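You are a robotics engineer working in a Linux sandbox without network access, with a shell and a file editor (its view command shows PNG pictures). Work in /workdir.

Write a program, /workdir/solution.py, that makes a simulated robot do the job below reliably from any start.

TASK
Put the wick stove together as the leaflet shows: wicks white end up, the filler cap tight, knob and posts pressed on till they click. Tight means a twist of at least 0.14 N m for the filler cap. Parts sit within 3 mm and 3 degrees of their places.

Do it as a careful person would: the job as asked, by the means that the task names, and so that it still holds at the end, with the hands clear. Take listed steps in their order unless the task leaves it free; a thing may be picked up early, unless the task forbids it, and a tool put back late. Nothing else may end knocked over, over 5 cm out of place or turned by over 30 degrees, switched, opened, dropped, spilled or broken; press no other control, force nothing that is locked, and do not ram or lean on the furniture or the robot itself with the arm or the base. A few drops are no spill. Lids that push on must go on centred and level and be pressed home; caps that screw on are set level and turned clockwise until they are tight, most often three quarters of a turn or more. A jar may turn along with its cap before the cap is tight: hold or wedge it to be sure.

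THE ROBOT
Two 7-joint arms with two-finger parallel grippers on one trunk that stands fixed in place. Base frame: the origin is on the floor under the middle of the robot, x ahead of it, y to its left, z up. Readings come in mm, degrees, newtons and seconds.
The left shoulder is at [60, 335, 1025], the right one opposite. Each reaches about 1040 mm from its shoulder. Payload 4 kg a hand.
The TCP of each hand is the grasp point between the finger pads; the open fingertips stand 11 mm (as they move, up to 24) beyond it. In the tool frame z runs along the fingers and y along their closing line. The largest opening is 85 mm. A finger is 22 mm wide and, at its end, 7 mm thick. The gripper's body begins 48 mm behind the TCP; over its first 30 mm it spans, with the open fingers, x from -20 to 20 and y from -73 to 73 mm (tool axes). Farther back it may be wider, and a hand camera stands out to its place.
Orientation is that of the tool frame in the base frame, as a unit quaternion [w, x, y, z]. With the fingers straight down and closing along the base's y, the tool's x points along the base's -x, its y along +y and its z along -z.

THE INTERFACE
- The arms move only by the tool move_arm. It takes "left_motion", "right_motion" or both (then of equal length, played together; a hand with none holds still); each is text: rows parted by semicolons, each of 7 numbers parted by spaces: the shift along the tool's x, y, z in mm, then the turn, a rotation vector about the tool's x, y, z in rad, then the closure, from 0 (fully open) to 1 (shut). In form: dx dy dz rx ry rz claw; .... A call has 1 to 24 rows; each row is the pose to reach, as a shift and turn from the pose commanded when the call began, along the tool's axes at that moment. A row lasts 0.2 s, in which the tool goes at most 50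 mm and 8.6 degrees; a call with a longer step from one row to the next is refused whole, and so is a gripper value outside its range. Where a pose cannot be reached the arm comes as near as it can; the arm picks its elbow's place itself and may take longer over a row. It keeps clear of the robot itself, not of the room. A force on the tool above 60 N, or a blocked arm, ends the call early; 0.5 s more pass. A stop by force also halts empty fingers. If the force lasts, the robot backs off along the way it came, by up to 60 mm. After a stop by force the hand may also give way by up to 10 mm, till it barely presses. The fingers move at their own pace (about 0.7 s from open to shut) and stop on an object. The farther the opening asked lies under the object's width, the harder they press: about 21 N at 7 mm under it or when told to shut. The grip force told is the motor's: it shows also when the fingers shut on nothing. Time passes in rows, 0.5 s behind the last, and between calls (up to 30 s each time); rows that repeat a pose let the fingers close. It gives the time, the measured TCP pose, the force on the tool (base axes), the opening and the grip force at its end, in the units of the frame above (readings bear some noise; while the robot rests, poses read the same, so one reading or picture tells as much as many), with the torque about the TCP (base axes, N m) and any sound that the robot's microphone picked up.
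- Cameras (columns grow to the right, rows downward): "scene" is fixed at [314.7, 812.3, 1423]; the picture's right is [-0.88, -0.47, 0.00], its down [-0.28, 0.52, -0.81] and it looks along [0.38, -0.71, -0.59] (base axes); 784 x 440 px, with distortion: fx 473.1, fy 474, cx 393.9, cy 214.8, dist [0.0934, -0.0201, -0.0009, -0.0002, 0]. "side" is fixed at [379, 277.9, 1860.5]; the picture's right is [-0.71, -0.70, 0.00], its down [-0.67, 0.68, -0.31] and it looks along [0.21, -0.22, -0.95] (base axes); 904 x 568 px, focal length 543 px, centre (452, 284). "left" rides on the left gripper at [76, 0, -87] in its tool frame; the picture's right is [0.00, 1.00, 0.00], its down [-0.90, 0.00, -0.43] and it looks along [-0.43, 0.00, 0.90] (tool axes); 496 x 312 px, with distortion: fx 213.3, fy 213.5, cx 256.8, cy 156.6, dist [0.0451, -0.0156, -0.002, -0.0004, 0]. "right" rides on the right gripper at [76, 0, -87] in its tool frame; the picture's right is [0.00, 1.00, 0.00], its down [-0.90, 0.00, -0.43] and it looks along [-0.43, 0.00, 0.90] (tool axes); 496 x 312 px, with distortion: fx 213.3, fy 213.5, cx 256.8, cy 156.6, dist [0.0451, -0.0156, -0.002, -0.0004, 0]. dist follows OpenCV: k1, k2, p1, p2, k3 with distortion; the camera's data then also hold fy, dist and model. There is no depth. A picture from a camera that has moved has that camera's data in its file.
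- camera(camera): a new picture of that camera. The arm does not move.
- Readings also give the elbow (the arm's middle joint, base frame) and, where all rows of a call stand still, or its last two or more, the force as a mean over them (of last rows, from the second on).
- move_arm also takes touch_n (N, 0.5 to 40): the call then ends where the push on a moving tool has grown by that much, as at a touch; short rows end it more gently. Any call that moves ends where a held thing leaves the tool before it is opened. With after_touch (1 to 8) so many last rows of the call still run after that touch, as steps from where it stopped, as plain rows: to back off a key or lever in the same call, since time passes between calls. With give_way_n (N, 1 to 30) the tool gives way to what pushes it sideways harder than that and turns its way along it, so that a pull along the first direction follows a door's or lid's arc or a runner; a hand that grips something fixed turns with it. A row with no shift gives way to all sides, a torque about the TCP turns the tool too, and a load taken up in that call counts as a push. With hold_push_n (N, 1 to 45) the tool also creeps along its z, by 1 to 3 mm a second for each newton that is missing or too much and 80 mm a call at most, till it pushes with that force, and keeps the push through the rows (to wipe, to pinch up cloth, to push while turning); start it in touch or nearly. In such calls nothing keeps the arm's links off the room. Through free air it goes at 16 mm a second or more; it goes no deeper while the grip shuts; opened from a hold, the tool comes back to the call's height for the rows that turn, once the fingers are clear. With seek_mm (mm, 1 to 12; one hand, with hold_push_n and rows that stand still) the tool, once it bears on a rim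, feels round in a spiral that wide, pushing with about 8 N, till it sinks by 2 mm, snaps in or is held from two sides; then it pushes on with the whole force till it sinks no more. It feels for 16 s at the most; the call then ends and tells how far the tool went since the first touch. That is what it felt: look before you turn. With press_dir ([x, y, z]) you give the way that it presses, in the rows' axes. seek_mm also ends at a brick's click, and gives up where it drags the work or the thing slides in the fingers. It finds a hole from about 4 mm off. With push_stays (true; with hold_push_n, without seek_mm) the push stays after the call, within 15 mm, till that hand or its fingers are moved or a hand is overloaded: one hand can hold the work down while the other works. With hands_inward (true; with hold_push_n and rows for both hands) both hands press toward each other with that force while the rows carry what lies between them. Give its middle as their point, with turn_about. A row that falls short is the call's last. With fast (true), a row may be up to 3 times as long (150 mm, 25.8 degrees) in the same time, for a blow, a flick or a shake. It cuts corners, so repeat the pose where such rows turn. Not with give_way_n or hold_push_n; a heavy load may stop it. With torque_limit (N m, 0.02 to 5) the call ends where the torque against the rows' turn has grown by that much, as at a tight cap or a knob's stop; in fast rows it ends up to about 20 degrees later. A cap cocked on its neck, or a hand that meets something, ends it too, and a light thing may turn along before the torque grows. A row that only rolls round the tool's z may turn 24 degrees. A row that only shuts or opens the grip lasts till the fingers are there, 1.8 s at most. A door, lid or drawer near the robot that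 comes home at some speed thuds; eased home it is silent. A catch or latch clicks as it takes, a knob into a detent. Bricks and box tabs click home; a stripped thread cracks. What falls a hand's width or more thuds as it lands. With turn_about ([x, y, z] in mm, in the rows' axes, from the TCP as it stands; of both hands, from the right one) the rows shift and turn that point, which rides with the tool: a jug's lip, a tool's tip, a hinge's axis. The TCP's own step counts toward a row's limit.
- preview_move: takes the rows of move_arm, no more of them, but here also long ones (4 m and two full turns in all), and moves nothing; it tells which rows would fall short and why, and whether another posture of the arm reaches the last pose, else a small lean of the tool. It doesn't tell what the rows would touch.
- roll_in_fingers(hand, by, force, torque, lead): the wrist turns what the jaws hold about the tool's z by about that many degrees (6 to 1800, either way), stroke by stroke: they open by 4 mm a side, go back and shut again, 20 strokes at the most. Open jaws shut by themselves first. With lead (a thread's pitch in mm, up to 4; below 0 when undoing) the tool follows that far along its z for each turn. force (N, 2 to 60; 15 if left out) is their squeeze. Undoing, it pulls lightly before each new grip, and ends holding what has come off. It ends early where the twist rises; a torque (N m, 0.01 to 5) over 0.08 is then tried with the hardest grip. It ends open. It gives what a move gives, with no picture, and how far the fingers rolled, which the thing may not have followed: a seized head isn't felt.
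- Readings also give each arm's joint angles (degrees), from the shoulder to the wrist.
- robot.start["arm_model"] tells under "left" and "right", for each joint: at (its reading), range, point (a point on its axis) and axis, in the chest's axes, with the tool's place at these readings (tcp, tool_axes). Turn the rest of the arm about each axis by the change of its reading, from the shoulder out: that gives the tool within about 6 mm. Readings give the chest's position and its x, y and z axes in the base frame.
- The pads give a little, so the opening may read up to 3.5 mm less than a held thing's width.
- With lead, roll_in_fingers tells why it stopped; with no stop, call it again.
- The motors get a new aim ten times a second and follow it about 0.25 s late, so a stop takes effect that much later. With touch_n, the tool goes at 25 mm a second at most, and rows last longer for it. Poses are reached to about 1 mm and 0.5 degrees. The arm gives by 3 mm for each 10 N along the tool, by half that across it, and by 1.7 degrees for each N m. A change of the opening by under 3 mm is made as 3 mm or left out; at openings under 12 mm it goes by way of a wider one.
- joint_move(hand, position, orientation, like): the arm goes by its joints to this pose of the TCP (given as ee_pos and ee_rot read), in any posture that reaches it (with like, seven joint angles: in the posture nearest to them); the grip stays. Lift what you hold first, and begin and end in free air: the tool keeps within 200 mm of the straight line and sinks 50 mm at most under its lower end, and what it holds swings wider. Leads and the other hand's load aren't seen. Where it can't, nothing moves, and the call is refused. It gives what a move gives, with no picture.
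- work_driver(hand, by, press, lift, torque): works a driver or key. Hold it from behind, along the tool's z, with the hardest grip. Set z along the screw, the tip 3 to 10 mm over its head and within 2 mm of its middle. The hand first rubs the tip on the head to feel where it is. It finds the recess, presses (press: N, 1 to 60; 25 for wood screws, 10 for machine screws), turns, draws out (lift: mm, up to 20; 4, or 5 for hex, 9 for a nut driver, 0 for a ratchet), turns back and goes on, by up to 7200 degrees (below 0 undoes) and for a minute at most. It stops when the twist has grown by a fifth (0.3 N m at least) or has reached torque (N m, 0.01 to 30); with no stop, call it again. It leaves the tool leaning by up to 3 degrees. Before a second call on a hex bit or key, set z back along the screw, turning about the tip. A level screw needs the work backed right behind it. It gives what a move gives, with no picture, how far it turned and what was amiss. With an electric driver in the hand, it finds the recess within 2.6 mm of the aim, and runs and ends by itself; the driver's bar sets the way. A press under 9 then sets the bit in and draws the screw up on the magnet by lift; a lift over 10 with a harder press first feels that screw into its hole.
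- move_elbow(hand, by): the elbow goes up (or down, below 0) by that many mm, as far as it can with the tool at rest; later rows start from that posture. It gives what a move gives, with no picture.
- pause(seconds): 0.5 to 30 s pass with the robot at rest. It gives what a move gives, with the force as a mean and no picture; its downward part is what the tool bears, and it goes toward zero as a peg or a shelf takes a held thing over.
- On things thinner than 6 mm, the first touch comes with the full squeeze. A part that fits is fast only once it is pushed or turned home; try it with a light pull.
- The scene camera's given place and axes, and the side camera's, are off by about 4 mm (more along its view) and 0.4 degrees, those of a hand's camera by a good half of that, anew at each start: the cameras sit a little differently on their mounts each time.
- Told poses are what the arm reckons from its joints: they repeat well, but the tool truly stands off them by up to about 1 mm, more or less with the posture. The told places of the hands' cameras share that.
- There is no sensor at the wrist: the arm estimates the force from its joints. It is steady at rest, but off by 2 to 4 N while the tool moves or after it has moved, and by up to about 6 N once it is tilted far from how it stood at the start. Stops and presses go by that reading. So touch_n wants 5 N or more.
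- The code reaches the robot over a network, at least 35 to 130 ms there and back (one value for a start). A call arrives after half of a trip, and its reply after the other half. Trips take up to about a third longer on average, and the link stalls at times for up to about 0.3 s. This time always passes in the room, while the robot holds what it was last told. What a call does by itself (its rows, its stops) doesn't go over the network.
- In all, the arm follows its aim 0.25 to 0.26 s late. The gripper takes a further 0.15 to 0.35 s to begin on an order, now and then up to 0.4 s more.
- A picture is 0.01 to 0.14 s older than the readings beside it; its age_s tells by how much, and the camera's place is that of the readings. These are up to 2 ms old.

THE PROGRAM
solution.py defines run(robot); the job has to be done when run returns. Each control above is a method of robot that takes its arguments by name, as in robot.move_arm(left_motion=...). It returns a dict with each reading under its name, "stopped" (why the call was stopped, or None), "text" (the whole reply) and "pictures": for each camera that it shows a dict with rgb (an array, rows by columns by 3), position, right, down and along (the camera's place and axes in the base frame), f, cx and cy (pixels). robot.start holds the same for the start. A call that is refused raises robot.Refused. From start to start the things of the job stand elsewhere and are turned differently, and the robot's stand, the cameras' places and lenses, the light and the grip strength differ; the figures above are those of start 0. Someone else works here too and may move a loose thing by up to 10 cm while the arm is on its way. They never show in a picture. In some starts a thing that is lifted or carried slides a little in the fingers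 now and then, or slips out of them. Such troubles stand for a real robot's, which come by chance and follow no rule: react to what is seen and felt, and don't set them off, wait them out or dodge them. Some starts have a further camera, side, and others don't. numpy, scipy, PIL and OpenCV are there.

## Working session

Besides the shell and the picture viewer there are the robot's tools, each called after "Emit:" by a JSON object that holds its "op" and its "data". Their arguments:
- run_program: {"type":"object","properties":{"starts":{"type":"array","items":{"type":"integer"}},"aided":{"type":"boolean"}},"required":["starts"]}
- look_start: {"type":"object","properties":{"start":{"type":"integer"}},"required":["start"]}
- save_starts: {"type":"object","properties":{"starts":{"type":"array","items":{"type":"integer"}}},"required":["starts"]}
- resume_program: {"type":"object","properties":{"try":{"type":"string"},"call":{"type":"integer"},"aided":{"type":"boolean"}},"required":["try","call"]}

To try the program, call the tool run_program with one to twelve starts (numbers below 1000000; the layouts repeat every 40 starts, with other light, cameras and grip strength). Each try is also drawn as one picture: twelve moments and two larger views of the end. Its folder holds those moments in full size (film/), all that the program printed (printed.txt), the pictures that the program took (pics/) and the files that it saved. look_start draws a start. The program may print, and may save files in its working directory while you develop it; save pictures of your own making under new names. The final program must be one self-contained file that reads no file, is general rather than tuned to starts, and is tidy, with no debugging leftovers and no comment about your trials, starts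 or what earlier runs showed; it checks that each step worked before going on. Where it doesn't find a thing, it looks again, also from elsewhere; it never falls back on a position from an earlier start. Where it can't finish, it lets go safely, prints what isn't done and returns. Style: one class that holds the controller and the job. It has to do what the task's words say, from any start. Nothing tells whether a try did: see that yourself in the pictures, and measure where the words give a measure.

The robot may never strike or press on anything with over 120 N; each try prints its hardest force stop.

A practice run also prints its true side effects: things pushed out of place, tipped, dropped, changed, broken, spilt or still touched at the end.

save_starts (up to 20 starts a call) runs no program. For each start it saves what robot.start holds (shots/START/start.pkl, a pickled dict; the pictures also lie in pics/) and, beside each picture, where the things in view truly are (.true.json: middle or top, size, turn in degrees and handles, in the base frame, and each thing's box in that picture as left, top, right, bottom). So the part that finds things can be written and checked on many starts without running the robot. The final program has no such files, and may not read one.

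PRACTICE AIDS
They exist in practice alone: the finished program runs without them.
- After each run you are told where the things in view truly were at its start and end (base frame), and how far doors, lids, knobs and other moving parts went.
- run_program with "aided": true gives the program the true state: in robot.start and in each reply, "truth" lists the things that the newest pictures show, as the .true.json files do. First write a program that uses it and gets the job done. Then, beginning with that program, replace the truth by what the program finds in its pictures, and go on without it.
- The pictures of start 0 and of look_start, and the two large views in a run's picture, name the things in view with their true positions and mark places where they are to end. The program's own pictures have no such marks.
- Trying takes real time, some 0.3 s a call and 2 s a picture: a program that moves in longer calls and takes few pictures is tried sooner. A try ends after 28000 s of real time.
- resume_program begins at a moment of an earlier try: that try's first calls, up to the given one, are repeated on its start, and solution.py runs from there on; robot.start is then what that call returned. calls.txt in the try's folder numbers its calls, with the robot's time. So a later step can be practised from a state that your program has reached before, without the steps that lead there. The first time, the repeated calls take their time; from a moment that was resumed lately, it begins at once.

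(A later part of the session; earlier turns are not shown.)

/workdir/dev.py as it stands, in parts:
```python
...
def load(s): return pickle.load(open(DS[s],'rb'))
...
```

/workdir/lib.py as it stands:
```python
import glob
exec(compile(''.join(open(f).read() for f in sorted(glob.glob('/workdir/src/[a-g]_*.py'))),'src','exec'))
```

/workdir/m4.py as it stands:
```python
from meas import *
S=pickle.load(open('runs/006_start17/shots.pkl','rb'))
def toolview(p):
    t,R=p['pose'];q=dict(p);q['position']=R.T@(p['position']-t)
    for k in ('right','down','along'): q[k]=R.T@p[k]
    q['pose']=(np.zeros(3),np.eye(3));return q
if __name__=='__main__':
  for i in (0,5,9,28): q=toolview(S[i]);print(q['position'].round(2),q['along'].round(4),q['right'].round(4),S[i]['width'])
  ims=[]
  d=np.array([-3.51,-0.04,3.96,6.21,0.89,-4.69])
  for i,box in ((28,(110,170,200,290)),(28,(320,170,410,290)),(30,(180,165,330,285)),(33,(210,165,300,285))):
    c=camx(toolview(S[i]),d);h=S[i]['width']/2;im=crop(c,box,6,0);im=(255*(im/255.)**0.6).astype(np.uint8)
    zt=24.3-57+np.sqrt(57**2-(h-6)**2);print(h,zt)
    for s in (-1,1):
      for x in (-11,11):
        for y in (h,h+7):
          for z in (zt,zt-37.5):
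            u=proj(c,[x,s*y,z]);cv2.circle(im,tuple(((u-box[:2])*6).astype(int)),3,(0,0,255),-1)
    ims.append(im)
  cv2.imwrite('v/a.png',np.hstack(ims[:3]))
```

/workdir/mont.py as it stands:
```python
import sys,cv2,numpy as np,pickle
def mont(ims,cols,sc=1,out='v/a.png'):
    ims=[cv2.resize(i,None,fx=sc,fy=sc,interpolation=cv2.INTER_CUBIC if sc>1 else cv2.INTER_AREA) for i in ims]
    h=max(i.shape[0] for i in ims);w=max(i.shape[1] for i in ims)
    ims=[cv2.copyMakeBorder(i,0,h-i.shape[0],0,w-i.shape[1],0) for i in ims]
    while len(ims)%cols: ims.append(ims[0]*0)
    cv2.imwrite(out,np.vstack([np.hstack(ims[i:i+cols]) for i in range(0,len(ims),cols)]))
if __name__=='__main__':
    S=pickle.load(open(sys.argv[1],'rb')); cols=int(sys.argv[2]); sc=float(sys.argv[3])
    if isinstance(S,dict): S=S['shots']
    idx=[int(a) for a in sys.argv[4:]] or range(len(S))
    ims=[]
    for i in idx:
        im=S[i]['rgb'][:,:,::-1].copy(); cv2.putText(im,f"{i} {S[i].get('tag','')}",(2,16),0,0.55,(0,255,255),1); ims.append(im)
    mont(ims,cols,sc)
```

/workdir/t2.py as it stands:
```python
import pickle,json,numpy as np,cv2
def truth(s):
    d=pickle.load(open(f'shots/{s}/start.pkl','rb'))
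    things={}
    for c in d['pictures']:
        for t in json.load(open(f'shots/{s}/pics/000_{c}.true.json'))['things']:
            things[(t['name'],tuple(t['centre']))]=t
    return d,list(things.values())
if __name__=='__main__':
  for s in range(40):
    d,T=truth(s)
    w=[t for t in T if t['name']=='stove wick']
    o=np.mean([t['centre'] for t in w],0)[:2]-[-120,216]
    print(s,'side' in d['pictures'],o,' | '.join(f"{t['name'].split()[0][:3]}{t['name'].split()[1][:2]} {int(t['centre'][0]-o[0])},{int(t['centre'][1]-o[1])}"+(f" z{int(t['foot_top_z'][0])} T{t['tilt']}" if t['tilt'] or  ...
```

```bash
cd /workdir; cat x4.py; cat x7.py; cat base2.py
```

```text
from x2 import *
ims=[]
for s in map(int,sys.argv[1:]):
    d=prep(s); whiten(d); known=[thing(*k) for k in pickle.load(open(f'v/known{s}.pkl','rb'))]; S=known[0].pose[:3,3]
    T=d['truth'][0]; W=[t for t in T if t['name']=='stove wick']
    gone=[W[0],W[7],W[3]]+[t for t in T if t['name']=='support post']
    known=[k for k in known if not(k.name in('wick','post') and min(norm(mid(k)[:2]-g['centre'][:2]) for g in gone)<10)]
    V=[v['view'] for v in d['shots'] if v['tag']=='survey' and v['phase']==1]
    for a,b in zip(V,[v['view'] for v in d['shots'] if v['tag']=='survey']): a.before=(b,770)
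    targets=[]
    for v in d['shots']:
        if v.get('phase')==1 and 'of' in v and not any(v['of'] is t for t in targets): targets.append(v['of'])
    for t in sorted(targets,key=lambda t:-max(t['size'][:2])-(t['name'] not in('stove wick','support post'))*500):
        n=NAME.get(t['name'],t['name']); vs=[v for v in d['shots'] if v.get('of') is t and v['phase']==1]; c=np.array(t['centre'])
        if n not in('wick','post'): known=[k for k in known if k.name!=n]
        t0=time.time(); P,s1=search(MODELS[n],V,np.r_[c[:2]-120,S[2]-12],np.r_[c[:2]+120,S[2]+116],known); a=thing(n,P); t1=time.time()-t0
        P,s2=search(MODELS[n],[v['view'] for v in vs]+V*MODELS[n].rod,np.r_[c[:2]-25,S[2]-12],np.r_[c[:2]+25,S[2]+116],known); b=thing(n,P); known.append(b)
        b1,b2=bad(a,targets,10,180),bad(b,[t],3.5,7)
        if b.shape.rod: print(s,f"{n:8.8} z{t['foot_top_z'][0]-742:.0f} T{t['tilt']} {s1:.2f} {s2:.2f} {t1:.0f}s",('S '+cmp(a,targets)) if b1 else '',('C '+cmp(b,[t])) if b2 else '')
        if b2 or (b.shape.rod and t['tilt']): ims+=[label(show(v['view'],[(b.shape,b.pose)],c,max(t['size'])*1.5+30,200),f"{s} {n} {t['tilt']}") for v in vs]
pickle.dump(ims,open(f'v/ims{sys.argv[1]}.pkl','wb'))
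from dev import *
from t2 import truth
import sys,time
def scene(s):
    d,T=truth(s); W=np.array([t['centre'] for t in T if t['name']=='stove wick']); p=[t['centre'] for t in T if t['name']=='support post']
    O=np.array([W[:,0].max()+100,0.]); O[1]=min([y for y in range(-50,151,50)],key=lambda y:sum(min(abs(w[1]-(y+216+k)) for k in(-54,-18,18,54)) for w in W))
    S=shift(*(O+[40,-20]),742); things=[make_thing(n,S) for n in('stove','bench','backdrop')]
    for n,at,st in(('wick',(-160,236),WICK_STANDS),('post',(-60,-350),POST_STANDS)):
        B=S@shift(*at); things+=[make_thing(n+' block',B)]+[make_thing(n,B@shift(*q)) for q in st]
    for t in T:
        n=NAME.get(t['name'],t['name'])
        if n in('wick','post') or n not in MODELS: continue
        c=np.array(t['centre']); q=c-S[:3,3]; out=np.array([1.*(q[0]>115)-(q[0]<-205),1.*(q[1]>400)-(q[1]<-400),0])
        if not out.any(): out=np.array([-1.,0,0])
        R=turn(*(unit(np.cross(UP,out))*t['tilt']))@turn(z=t['yaw']); P=apply(R,MODELS[n].points); things.append(make_thing(n,shift(*(c-(P.min(0)+P.max(0))/2))@R))
    return S,things
arms=[Record(name=h,side=s,shoulder=np.array([60,335.*s,1025]),parked=False) for h,s in zip(HANDS,(1,-1))]
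if __name__=='__main__':
  for s in map(int,sys.argv[1:]):
    S,things=scene(s); out=f'{s} S{S[0,3]:.0f},{S[1,3]:.0f} '; t0=time.time()
    for n,seat in STEPS:
        c=[t for t in things if t.name==n and not t.seated]
        if not c: continue
        t=min(c,key=lambda t:norm(middle(t)-S[:3,3]))
        p=plan_transfer(arms,t,S@seat,[u for u in things if u is not t],(10,18,26) if n=='wick' else (0,))
        if p is None: out+=f'[{n} NONE T{angle(t.pose[:3,2],UP):.0f}] '
        elif p.cost>2.6 or angle(p.grasp[:3,2],-UP)>20 and n!='wick': out+=f'[{n[:5]} {p.arm.name[0]}{p.cost:.1f} p{angle(p.grasp[:3,2],-UP):.0f}] '
        t.pose=S@seat; t.seated=True
    print(out,f'{time.time()-t0:.0f}s',flush=True)
import numpy as np, cv2, pickle, time
from scipy.spatial.transform import Rotation as Rot
def q2R(q): return Rot.from_quat([q[1],q[2],q[3],q[0]]).as_matrix()
def rv(v): return Rot.from_rotvec(v).as_matrix()
DOWN=np.diag([-1.,1,-1])
def down(yaw=0,pitch=0):
    return rv([0,0,np.radians(yaw)])@rv([0,-np.radians(pitch),0])@DOWN
def tip(w): return 10.7-44+np.sqrt(57.49**2-(w/2-5.7)**2)
class B:
    def __init__(s,robot):
        s.r=robot; s.last=robot.start; s.claw={'left':0,'right':0}; s.shots=[]
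    def pose(s,h): return np.array(s.last[h+'_ee_pos'],float),q2R(s.last[h+'_ee_rot'])
    def rep(s,h,tag):
        L=s.last; extra=[l for l in L['text'].split('\n') if not any(l.startswith(k) for k in('t:','left_','right_','chest','left j','right j'))]
        print(tag,h[0],'t',L['t'],L[h+'_ee_pos'],'F',L[h+'_contact_force'],'M',L[h+'_moment'],'w',L[h+'_grip_width'],L[h+'_finger_force'],'J7',L[h+'_joint angles'][6],[e[:150] for e in extra])
    def go(s,h,p=None,R=None,w=None,step=45,hold=0,dz=0,tag=None,**kw):
        p0,R0=s.pose(h); p=(p0 if p is None else np.array(p,float))+[0,0,dz]; R=R0 if R is None else R
        if w is not None: s.claw[h]=1-w/85
        om=Rot.from_matrix(R0.T@R).as_rotvec(); d=R0.T@(p-p0)
        n=int(max(1,np.ceil(np.linalg.norm(d)/step),np.ceil(np.linalg.norm(om)/np.radians(8))))
        if n+hold>24:
            s.go(h,(p+p0)/2,R0@rv(om/2),step=step,**kw); return s.go(h,p,R,step=step,hold=hold,tag=tag,**kw)
        rows=';'.join(' '.join(f'{v:.5f}' for v in [*(d*min(i,n)/n),*(om*min(i,n)/n),s.claw[h]]) for i in range(1,n+1+hold))
        s.last=s.r.move_arm(**{h+'_motion':rows},**kw)
        if tag or s.last['stopped']: s.rep(h,tag)
        return s.last
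    def fine(s,h,p,R):
        s.go(h,p,R,hold=1); s.go(h,p,R,hold=1)
    def shot(s,c,tag='',show=None):
        r=s.r.camera(camera=c); p=dict(r['pictures'][c]); p['tag']=tag; p['cam']=c
        if c in s.claw: p['pose']=s.pose(c); p['width']=s.last[c+'_grip_width']
        p['truth']=r.get('truth'); s.shots.append(p)
        if show: print('   TRUE',[(t['centre'],t['foot_top_z'],t['tilt'],t['yaw']) for t in things(r) if t['name']==show])
        return p
    def save(s,name='shots.pkl'): pickle.dump(s.shots,open(name,'wb'))
def things(r):
    t=r.get('truth') or []
    return t['things'] if isinstance(t,dict) else t
```

```bash
cd /workdir; for r in 010_start1 011_start1 012_start10; do echo == $r; cut -c1-330 runs/$r/printed.txt | head -28; done; head -c 1200 runs/012_start10/calls.txt
```

```text
== 010_start1
roll 0.2 l t 220.3 [566.2, 63.9, 852.5] F [-0.7, 0.5, 0.0] M [0.04, -0.09, -0.05] w 44.8 0.1 J7 48.7 ['fingers rolled: 65.0', 'strokes: 2']
90.2
   TRUE [([566.0, 63.0, 834.0], [826.0, 842.0], 0, 39.0)]
roll 0.2 l t 238.2 [566.6, 62.6, 853.1] F [-0.7, -0.1, 0.5] M [0.18, -0.23, -0.08] w 44.8 0.0 J7 1.8 ['fingers rolled: 32.0', 'strokes: 2', 'stopped: the twist at the wrist rose to the torque asked for']
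145.1
   TRUE [([566.0, 63.0, 834.0], [826.0, 842.0], 0, 3.0)]
roll 0.2 l t 253.3 [565.3, 63.4, 852.9] F [-0.9, 1.1, 0.2] M [-0.07, -0.39, 0.01] w 44.8 0.1 J7 -1.6 ['fingers rolled: 2.0', 'strokes: 2', 'stopped: the twist at the wrist rose to the torque asked for']
149.4
   TRUE [([566.0, 63.0, 834.0], [826.0, 842.0], 0, -8.0)]
roll 0.3 l t 268.2 [565.3, 63.4, 853.9] F [-1.5, 0.7, 0.1] M [0.15, -0.41, -0.11] w 44.8 0.1 J7 -4.6 ['fingers rolled: 1.0', 'strokes: 2', 'stopped: the twist at the wrist rose to the torque asked for']
152.7
   TRUE [([566.0, 63.0, 834.0], [826.0, 842.0], 0, -8.0)]
roll 0.45 l t 280.2 [567.1, 64.1, 853.2] F [-0.9, 0.4, 0.1] M [0.08, -0.14, -0.04] w 44.8 0.0 J7 49.7 ['fingers rolled: 65.0', 'strokes: 2']
89.8
   TRUE [([566.0, 63.0, 834.0], [826.0, 842.0], 0, -8.0)]
roll 0.7 l t 292.2 [566.4, 63.5, 853.6] F [-0.6, 0.7, -0.2] M [0.02, -0.21, -0.06] w 44.8 0.1 J7 48.9 ['fingers rolled: 65.0', 'strokes: 2']
90.1
   TRUE [([566.0, 63.0, 834.0], [826.0, 842.0], 0, -8.0)]
roll 1.0 l t 304.1 [566.6, 63.1, 853.0] F [0.6, 0.3, 0.4] M [0.04, 0.03, -0.17] w 44.8 0.1 J7 49.5 ['fingers rolled: 65.0', 'strokes: 2']
90.1
   TRUE [([566.0, 63.0, 834.0], [826.0, 842.0], 0, -8.0)]
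== 011_start1
grip r t 126.2 [445.9, -44.1, 819.2] F [0.5, -1.4, 1.3] M [0.1, 0.04, 0.07] w 58.0 27.4 J7 1.2 []
lift r t 128.0 [446.0, -44.0, 1050.0] F [-2.1, -1.3, -0.3] M [0.22, -0.3, 0.07] w 58.0 27.7 J7 -2.9 []
   TRUE [([446.0, -44.0, 1016.0], [973.0, 1058.0], 0, 94.0)]
   TRUE [([614.0, -22.0, 919.0], [877.0, 962.0], 1, 94.0)]
touch r t 134.8 [613.5, -20.5, 926.1] F [-0.1, -0.3, 0.1] M [0.06, 0.01, 0.11] w 58.0 27.4 J7 5.2 ["stopped in row 9 (right hand): the force on the tool changed by as much as was asked; the commanded pose now lies on the row's line, as far along as t"]
   TRUE [([614.0, -21.0, 892.0], [849.0, 934.0], 0, 94.0)]
   TRUE [([614.0, -21.0, 891.0], [849.0, 934.0], 0, 94.0)]
grip r t 148.5 [505.5, -446.7, 808.5] F [0.7, 0.3, 50.6] M [1.64, -2.45, 0.43] w 0.0 22.0 J7 61.6 []
lift r t 150.4 [525.0, -438.1, 1054.6] F [0.1, -1.1, -0.5] M [0.15, 0.0, -0.04] w 0.0 22.5 J7 48.9 []
   TRUE []
   TRUE []
touch r t 158.5 [614.2, -21.0, 956.4] F [-0.7, -2.1, 1.6] M [0.3, -0.07, 0.08] w 0.0 22.2 J7 2.5 []
   TRUE []
   TRUE []
grip r t 172.3 [621.3, -267.1, 835.4] F [0.5, -1.5, 0.9] M [0.32, 0.21, 0.16] w 2.8 23.3 J7 -1.0 []
lift r t 174.2 [620.5, -267.2, 1075.9] F [-2.5, -1.9, -1.5] M [0.25, -0.43, 0.01] w 2.8 22.7 J7 -3.1 []
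   TRUE [([621.0, -220.0, 1027.0], [982.0, 1073.0], 0, 114.0)]
   TRUE [([614.0, -22.0, 921.0], [876.0, 967.0], 0, 114.0)]
touch r t 180.9 [613.5, -68.3, 942.5] F [-0.3, -1.9, 1.1] M [0.3, -0.06, 0.21] w 2.8 23.5 J7 -21.3 ["stopped in row 9 (right hand): the force on the tool changed by as much as was asked; the commanded pose now lies on the row's line, as far along as t"]
   TRUE [([614.0, -21.0, 894.0], [849.0, 939.0], 0, 114.0)]
   TRUE [([614.0, -21.0, 894.0], [849.0, 939.0], 0, 114.0)]
grip r t 193.1 [648.9, -460.8, 856.6] F [0.3, 0.3, 1.1] M [-0.06, 0.21, 0.03] w 2.4 22.4 J7 18.2 []
lift r t 194.8 [648.3, -461.5, 1095.4] F [-1.2, -1.5, -2.0] M [0.07, -0.45, 0.2] w 2.4 22.3 J7 15.6 []
   TRUE [([647.0, -400.0, 1032.0], [978.0, 1086.0], 1, 12.0)]
   TRUE [([614.0, -22.0, 927.0], [873.0, 981.0], 1, 12.0)]
touch r t 203.2 [613.4, -83.2, 971.3] F [-0.3, -1.7, -2.3] M [0.16, 0.13, 0.13] w 2.4 23.0 J7 -19.8 ["stopped in row 8 (right hand): the force on the tool changed by as much as was asked; the commanded pose now lies on the row's line, as far along as t"]
   TRUE [([613.0, -22.0, 908.0], [854.0, 963.0], 1, 12.0)]
   TRUE [([614.0, -20.0, 901.0], [849.0, 954.0], 0, 12.0)]
== 012_start10
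   pan [615.0, 261.0, 752.0] 0 -16.0 [742.0, 762.0] None
spread l t 17.2 [614.7, 261.0, 768.2] F [-1.6, 0.0, 2.1] M [-0.04, -0.08, -0.05] w 58.5 0.0 J7 -70.5 []
pause l t 18.8 [614.6, 261.0, 768.2] F [-1.2, -0.1, 2.2] M [-0.05, -0.1, -0.02] w 58.8 0.0 J7 -70.5 []
lift l t 20.6 [614.8, 260.9, 777.1] F [-0.3, 0.5, -2.3] M [-0.02, 0.05, -0.1] w 57.6 0.1 J7 -70.7 []
   pan [615.0, 262.0, 752.0] 0 -16.0 [742.0, 762.0] None
lift l t 22.2 [614.7, 260.8, 792.2] F [-1.5, -1.0, -2.5] M [0.18, -0.24, -0.1] w 60.9 0.0 J7 -70.9 []
   pan [615.0, 262.0, 768.0] 0 -16.0 [758.0, 778.0] None
lift l t 24.1 [614.8, 261.2, 817.2] F [-2.0, -0.4, -3.7] M [-0.1, -0.39, -0.05] w 60.9 0.0 J7 -71.2 []
   pan [615.0, 262.0, 793.0] 0 -16.0 [782.0, 803.0] None
pause l t 26.9 [614.6, 261.2, 816.7] F [-2.2, -0.5, -3.6] M [-0.1, -0.42, -0.06] w 60.9 0.0 J7 -71.2 []
   pan [615.0, 262.0, 792.0] 0 -16.0 [782.0, 802.0] None
side l t 28.1 [614.0, 320.5, 816.4] F [-1.4, 1.0, -1.6] M [-0.16, -0.27, -0.1] w 60.9 0.1 J7 -65.0 []
side l t 29.1 [614.9, 261.6, 816.8] F [-2.1, 0.2, -3.1] M [-0.04, -0.33, -0.05] w 60.9 0.1 J7 -71.2 []
   pan [616.0, 263.0, 792.0] 0 -16.0 [782.0, 803.0] None
down l t 32.6 [616.4, 261.0, 775.2] F [-3.4, -1.2, 11.6] M [0.21, 0.14, 0.02] w 58.0 1.3 J7 -70.5 []
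   pan [615.0, 262.0, 752.0] 0 -16.0 [742.0, 762.0] None
grip l t 45.2 [574.8, 274.2, 768.5] F [-2.7, -0.4, 1.2] M [-0.09, -0.46, -0.02] w 4.1 36.7 J7 3.3 []
pause l t 46.8 [574.9, 274.2, 768.2] F [-0.6, -1.7, 1.2] M [0.01, -0.37, 0.03] w 4.1 36.4 J7 3.3 []
lift l t 47.9 [574.2, 274.0, 778.4] F [-1.7, -1.2, -2.9] M [0.3, -0.09, -0.08] w 4.1 37.3 J7 3.4 []
   pan [615.0, 263.0, 762.0] 0 -16.0 [752.0, 773.0] None
lift l t 49.3 [573.7, 273.8, 792.9] F [-2.4, -0.7, -3.3] M [0.12, -0.2, -0.09] w 4.1 36.6 J7 3.6 []
   pan [614.0, 262.0, 777.0] 0 -16.0 [767.0, 787.0] None
lift l t 51.0 [573.9, 273.4, 818.9] F [-2.3, -0.2, -3.2] M [0.02, -0.13, -0.16] w 4.1 36.4 J7 3.9 []
   pan [615.0, 262.0, 803.0] 0 -16.0 [792.0, 813.0] None
pause l t 53.7 [573.9, 273.6, 818.2] F [-2.4, -0.1, -3.2] M [-0.01, -0.14, -0.16] w 4.1 36.6 J7 3.9 []
   pan [614.0, 262.0, 802.0] 0 -16.0 [792.0, 812.0] None
down l t 56.6 [574.2, 274.3, 768.2] F [-4.3, -0.3, -2.3] M [0.05, -0.45, 0.04] w 4.1 36.7 J7 3.6 []
   pan [616.0, 262.0, 752.0] 0 -16.0 [742.0, 762.0] None
1 3.0 s move_arm
2 6.8 s move_arm
3 6.9 s camera
4 10.9 s move_arm
5 12.2 s move_arm
6 13.2 s move_arm
7 14.9 s move_arm
8 17.2 s move_arm
9 18.8 s pause
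10 18.9 s camera
11 20.6 s move_arm
12 20.8 s camera
13 22.2 s move_arm
14 22.3 s camera
15 24.1 s move_arm
16 24.2 s camera
17 26.9 s pause
18 27.0 s camera
19 27.1 s camera
20 28.1 s move_arm
21 29.1 s move_arm
22 29.2 s camera
23 32.6 s move_arm
24 35.0 s move_arm
25 36.2 s move_arm
26 36.3 s camera
27 39.3 s move_arm
28 40.5 s move_arm
29 41.5 s move_arm
30 43.2 s move_arm
31 45.2 s move_arm
32 46.8 s pause
33 46.9 s camera
34 47.9 s move_arm
35 48.0 s camera
36 49.3 s move_arm
37 49.4 s camera
38 51.0 s move_arm
39 51.1 s camera
40 53.7 s pause
41 53.8 s camera
42 54.0 s camera
43 56.6 s move_arm
44 58.2 s move_arm
45 59.2 s move_arm
46 59.3 s camera
47 60.4 s move_arm
48 61.6 s move_arm
49 62.6 s move_arm
50 64.2 s move_arm
51 66.0 s move_arm
52 67.6 s pause
53 67.7 s camera
54 69.0 s move_arm
55 69.1 s camera
56 70.5 s move_arm
57 70.6 s camera
58 72.2 s move_arm
59 72.3 s camera
60 75.0 s pause
61 75.1 s camera
62 75.2 s camera
63 77.8 s move_arm
64 79.6 s move_arm
65 80.6 s move_arm
66 80.8 s camera
67 83.8 s move_arm
68 
```

```bash
cd /workdir; cat runs/0*/printed.txt runs/0*/log.txt 2>/dev/null | grep -o -i -E "(stopped[^']*|heard[^']*|[^']*left the tool[^']*|[^']*reach[^']*)" | sed -E 's/[0-9]+(\.[0-9]+)?/N/g' | sort | uniq -c | sort -rn | head -30; python -c "
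import pickle
d=pickle.load(open('shots/0/start.pkl','rb')); print({k:(v if k not in('pictures','arm_model','text') else '...') for k,v in d.items()}); print({k:(v if k!='rgb' else v.shape) for k,v in d['pictures']['left'].items()})"
```

```text
      8 stopped in row N (left hand): the force on the tool changed by as much as was asked; the commanded pose now lies on the row
      7 stopped in row N (right hand): the force on the tool changed by as much as was asked; the commanded pose now lies on the row
      6    SHORT t of reach, approached as far as the arm can: row N (row N: joint N, N at its end (N is at the shoulder); short by N mm and N degrees)
      5 stopped in row N (left hand): the held thing left the tool; the commanded pose is now the measured one
      5 stopped
      4 every row is in reach
      3 stopped: the twist at the wrist rose to the torque asked for
      2 stopped in row N (left hand): the torque grew by the amount asked; the commanded pose is now the measured one
      2 heard: snap
      2    SHORT  of reach, approached as far as the arm can: row N (row N: joint N at its end (N is at the shoulder); short by N mm and N degrees)
      1 stopped in row N (right hand): the held thing left the tool; the commanded pose is now the measured one
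      1 stopped in row N (right hand): the arm was blocked (forearm on something outside); the commanded pose is now the measured one []
      1 stopped in row N (right hand): the arm was blocked (forearm on something outside); the commanded pose is now the measured one
      1 stopped in row N (left hand): the torque grew by the amount asked; the commanded pose is now the measured one [
      1 row N, N (row N: joint N, N at its end (N is at the shoulder); short by N mm and N degrees; no clear posture reaches the last pose from here)
      1 right hand out of reach, approached as far as the arm can: row N (row N: joint N at its end (N is at the shoulder); short by N mm and N degrees)
      1 left hand would fall short: row N, N (row N: joint N, N at its end (N is at the shoulder); short by N mm and N degrees; no clear posture reaches the last pose from here)
      1 heard: thud
      1    SHORT  out of reach, approached as far as the arm can: row N (row N: joint N at its end (N is at the shoulder); short by N mm and N degrees)
      1    SHORT  of reach, approached as far as the arm can: row N (row N: joint N, N at its end (N is at the shoulder); short by N mm and N degrees)
{'stopped': None, 'text': '...', 't': 0.0, 'left_ee_pos': [412.7, 202.7, 1084.4], 'left_ee_rot': [0.001, 0.0, 1.0, 0.0], 'left_contact_force': [0.0, 0.0, 0.0], 'left_moment': [0.0, 0.0, 0.0], 'left_grip_width': 85.1, 'left_finger_force': 0.1, 'left_joint angles': [-3.6, 10.5, -28.4, 89.1, 5.1, 81.6, 154.9], 'left_elbow': [133.1, 340.9, 1439.3], 'right_ee_pos': [438.3, -140.9, 1062.8], 'right_ee_rot': [0.001, 0.001, 1.0, 0.001], 'right_contact_force': [0.0, 0.0, 0.0], 'right_moment': [0.0, 0.0, 0.0], 'right_grip_width': 85.1, 'right_finger_force': 0.0, 'right_joint angles': [-1.5, 20.0, -39.7, 84.0,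 12.8, 80.6, 141.3], 'right_elbow': [199.0, -340.0, 1422.2], 'chest position': [0.1, 0.0, 1024.9], 'chest axes': [[1.0, -0.0002, 0.0], [0.0002, 1.0, 0.0], [0.0, 0.0, 1.0]], 'pictures': '...', 'arm_model': '...'}
{'position': array([ 337. ,  202.4, 1172.4]), 'right': array([-2.e-04,  1.e+00,  5.e-04]), 'down': array([ 9.027e-01, -1.000e-04,  4.304e-01]), 'along': array([ 4.304e-01,  6.000e-04, -9.027e-01]), 'f': 213.3, 'cx': 256.8, 'cy': 156.6, 'fy': 213.5, 'dist': array([ 0.0451, -0.0156, -0.002 , -0.0004,  0.    ]), 'model': 'radial', 'age_s': 0.027, 'rgb': (312, 496, 3)}
```

```bash
cd /workdir; ls -t v | head -80 | tr '\n' ' '; ls v | grep -i -E "leaf|lf"; cat m5.py | head -60; cat m6.py | head -40
```

```text
o2 o1 ims4.pkl ims9.pkl known22.pkl known38.pkl known15.pkl known13.pkl known12.pkl known31.pkl known5.pkl known33.pkl known27.pkl known9.pkl known4.pkl a.png b.png from meas import *
from m4 import toolview
import m3
S=pickle.load(open('runs/006_start17/shots.pkl','rb'))
def seg(a,b,n=8):
    a,b=np.array(a,float),np.array(b,float);return a+np.linspace(0,1,n)[:,None]*(b-a),np.tile((b-a)/np.linalg.norm(b-a),(n,1))
def fing(h,rho=3,th=7.4,z0=10.7):
    zt=z0-44+np.sqrt(57.49**2-(h-5.7)**2);C=[]
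    for s in (-1,1):
        C+=[seg([-11,s*h,zt-33],[-11,s*h,zt-6],14),seg([-7,s*h,zt],[7,s*h,zt],10),seg([11-rho*.25,s*(h+2),zt-rho*.33],[11-rho*.25,s*(h+th-1.5),zt-rho*.33],6),
            seg([11,s*(h+th),zt-5],[11,s*(h+th),zt-30],12),seg([11,s*(h+2),zt-37.5],[11,s*(h+th-1),zt-37.5],6)]
    return np.concatenate([c[0] for c in C]),np.concatenate([c[1] for c in C])
A=np.array([-np.sin(np.radians(25.5)),0,np.cos(np.radians(25.5))])
def tv(p):
    q=dict(p);q.update(position=np.array([75.7,0,-88.]),along=A,right=np.array([0,1.,0]),down=np.cross(A,[0,1.,0]),pose=(np.zeros(3),np.eye(3)));return q
if __name__=='__main__':
  V=[tv(S[i]) for i in (28,29,30,31)]
  x=np.array([-3.5,0,1,0,0,0,3,7.4])
  for rng in (4,3,2,1.5,1.2,1):
    obs=[]
    for v in V:
        c=camx(v,x[:6]);X,T=fing(v['width']/2,*x[6:]);u=proj(c,X);t=proj(c,X+.1*T)-u;t/=np.linalg.norm(t,axis=1)[:,None];n=np.stack([t[:,1],-t[:,0]],1)
        o,m=search(v['rgb'].astype(np.float32),u,n,rng);obs.append((m>3,u+o[:,None]*n,n))
    def res(x): return np.concatenate([x[3:6]/4*.5]+[((proj(camx(v,x[:6]),fing(v['width']/2,*x[6:])[0])-e)*n).sum(1)[ok] for v,(ok,e,n) in zip(V,obs)])
    s=least_squares(res,x,loss='cauchy',f_scale=.4);x=s.x;print(x.round(2),np.median(np.abs(s.fun)))
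  ims=[]
  for v,box in ((V[0],(110,170,200,290)),(V[0],(320,170,410,290)),(V[2],(180,165,330,285))):
    im=crop(v,box,6,0);im=(255*(im/255.)**0.6).astype(np.uint8)
    for u in proj(camx(v,x[:6]),fing(v['width']/2,*x[6:])[0]): cv2.circle(im,tuple(((u-box[:2])*6).round().astype(int)),2,(0,0,255),-1)
    ims.append(im)
  cv2.imwrite('v/a.png',np.hstack(ims))
  Q,d=pickle.load(open('stove17.pkl','rb'))
  def cv(P,cam): return [(X+[0,0,P['dz']],T,o) for X,T,o in m3.curves(P,None if cam is None else cam-[0,0,P['dz']])]
  for i in range(14):
    R,_=fit([S[i]],{**Q,'dz':0},cv,['x','y','yaw','dz'],cam=x[:6],fixcam=True,ranges=(4,3,2,1.2,1),quiet=True)
    print(S[i]['tag'],[round(float(R[k]),2) for k in ('x','y','dz','yaw')])
from meas import *
from m5 import tv,fing
def calib(V):
    V=[tv(v) for v in V]
    x=np.zeros(6)
    for rng in (12,10,8,6,4,3,2,1.5,1.2,1):
        obs=[]
        for v in V:
            c=camx(v,x[:6]);X,T=fing(v['width']/2,5.5,6.5);u=proj(c,X);t=proj(c,X+.1*T)-u;t/=np.linalg.norm(t,axis=1)[:,None];n=np.stack([t[:,1],-t[:,0]],1)
            o,m=search(v['rgb'].astype(np.float32),u,n,rng);obs.append((m>3,u+o[:,None]*n,n))
        def res(x): return np.concatenate([x[3:6]/4*1]+[((proj(camx(v,x[:6]),fing(v['width']/2,5.5,6.5)[0])-e)*n).sum(1)[ok] for v,(ok,e,n) in zip(V,obs)])
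        s=least_squares(res,x,loss='cauchy',f_scale=max(.4,rng/5));x=s.x
    return x,np.median(np.abs(s.fun))
def fixed(S,start):
    """views with calibrated cameras"""
    st=pickle.load(open(f'shots/{start}/start.pkl','rb'));out=[];D={}
    for h in ('left','right'):
        V=[v for v in S if v['cam']==h and v['width']>84]
        if not V: continue
        x,m=calib(V[:8]);told=np.median([v['pose'][1].T@(v['position']-v['pose'][0]) for v in V],0)
        print(h,x.round(2),m,told.round(2));x[:3]+=np.array([75.7,0,-88])-told;D[h]=x
    for v in S:
        q=camx(v,D[v['cam']]);out.append(q)
    return out
if __name__=='__main__':
  for f,s in (('runs/006_start17/shots.pkl',17),('runs/005_start10/shots.pkl',10),('runs/004_start0/shots.pkl',0)):
    pickle.dump(fixed(pickle.load(open(f,'rb')),s),open(f'cal{s}.pkl','wb'))
```

```bash
cd /workdir; python -c "
from dev import *
S=pickle.load(open('runs/004_start0/shots.pkl','rb'))
print([v['tag'] for v in S])
im=cv2.imread('shots/0/pics/000_side.png') if glob.glob('shots/0/pics/000_side.png') else None
print(glob.glob('shots/0/pics/*'), im is None)
"; ls runs/004_start0/pics | head -30
```

```text
['st', 'st', 'st', 'st', 'st', 'leaf', 'leaf']
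['shots/0/pics/000_scene.png', 'shots/0/pics/000_left.json', 'shots/0/pics/000_left.png', 'shots/0/pics/000_side.true.json', 'shots/0/pics/000_scene.json', 'shots/0/pics/000_scene.true.json', 'shots/0/pics/000_right.true.json', 'shots/0/pics/000_right.png', 'shots/0/pics/000_left.true.json', 'shots/0/pics/000_side.json', 'shots/0/pics/000_right.json', 'shots/0/pics/000_side.png'] False
000_left.json
000_left.png
000_right.json
000_right.png
000_scene.json
000_scene.png
000_side.json
000_side.png
002_left.json
002_left.png
006_left.json
006_left.png
008_left.json
008_left.png
010_left.json
010_left.png
013_left.json
013_left.png
015_left.json
015_left.png
019_left.json
019_left.png
021_left.json
021_left.png
```

```bash
cd /workdir; python -c "
from dev import *
S=pickle.load(open('runs/004_start0/shots.pkl','rb'))
cv2.imwrite('v/a.png',np.hstack([cv2.resize(v['rgb'][:,:,::-1],None,fx=1.6,fy=1.6,interpolation=cv2.INTER_CUBIC) for v in S[-2:]]))
"
```

```text
(no output)
```

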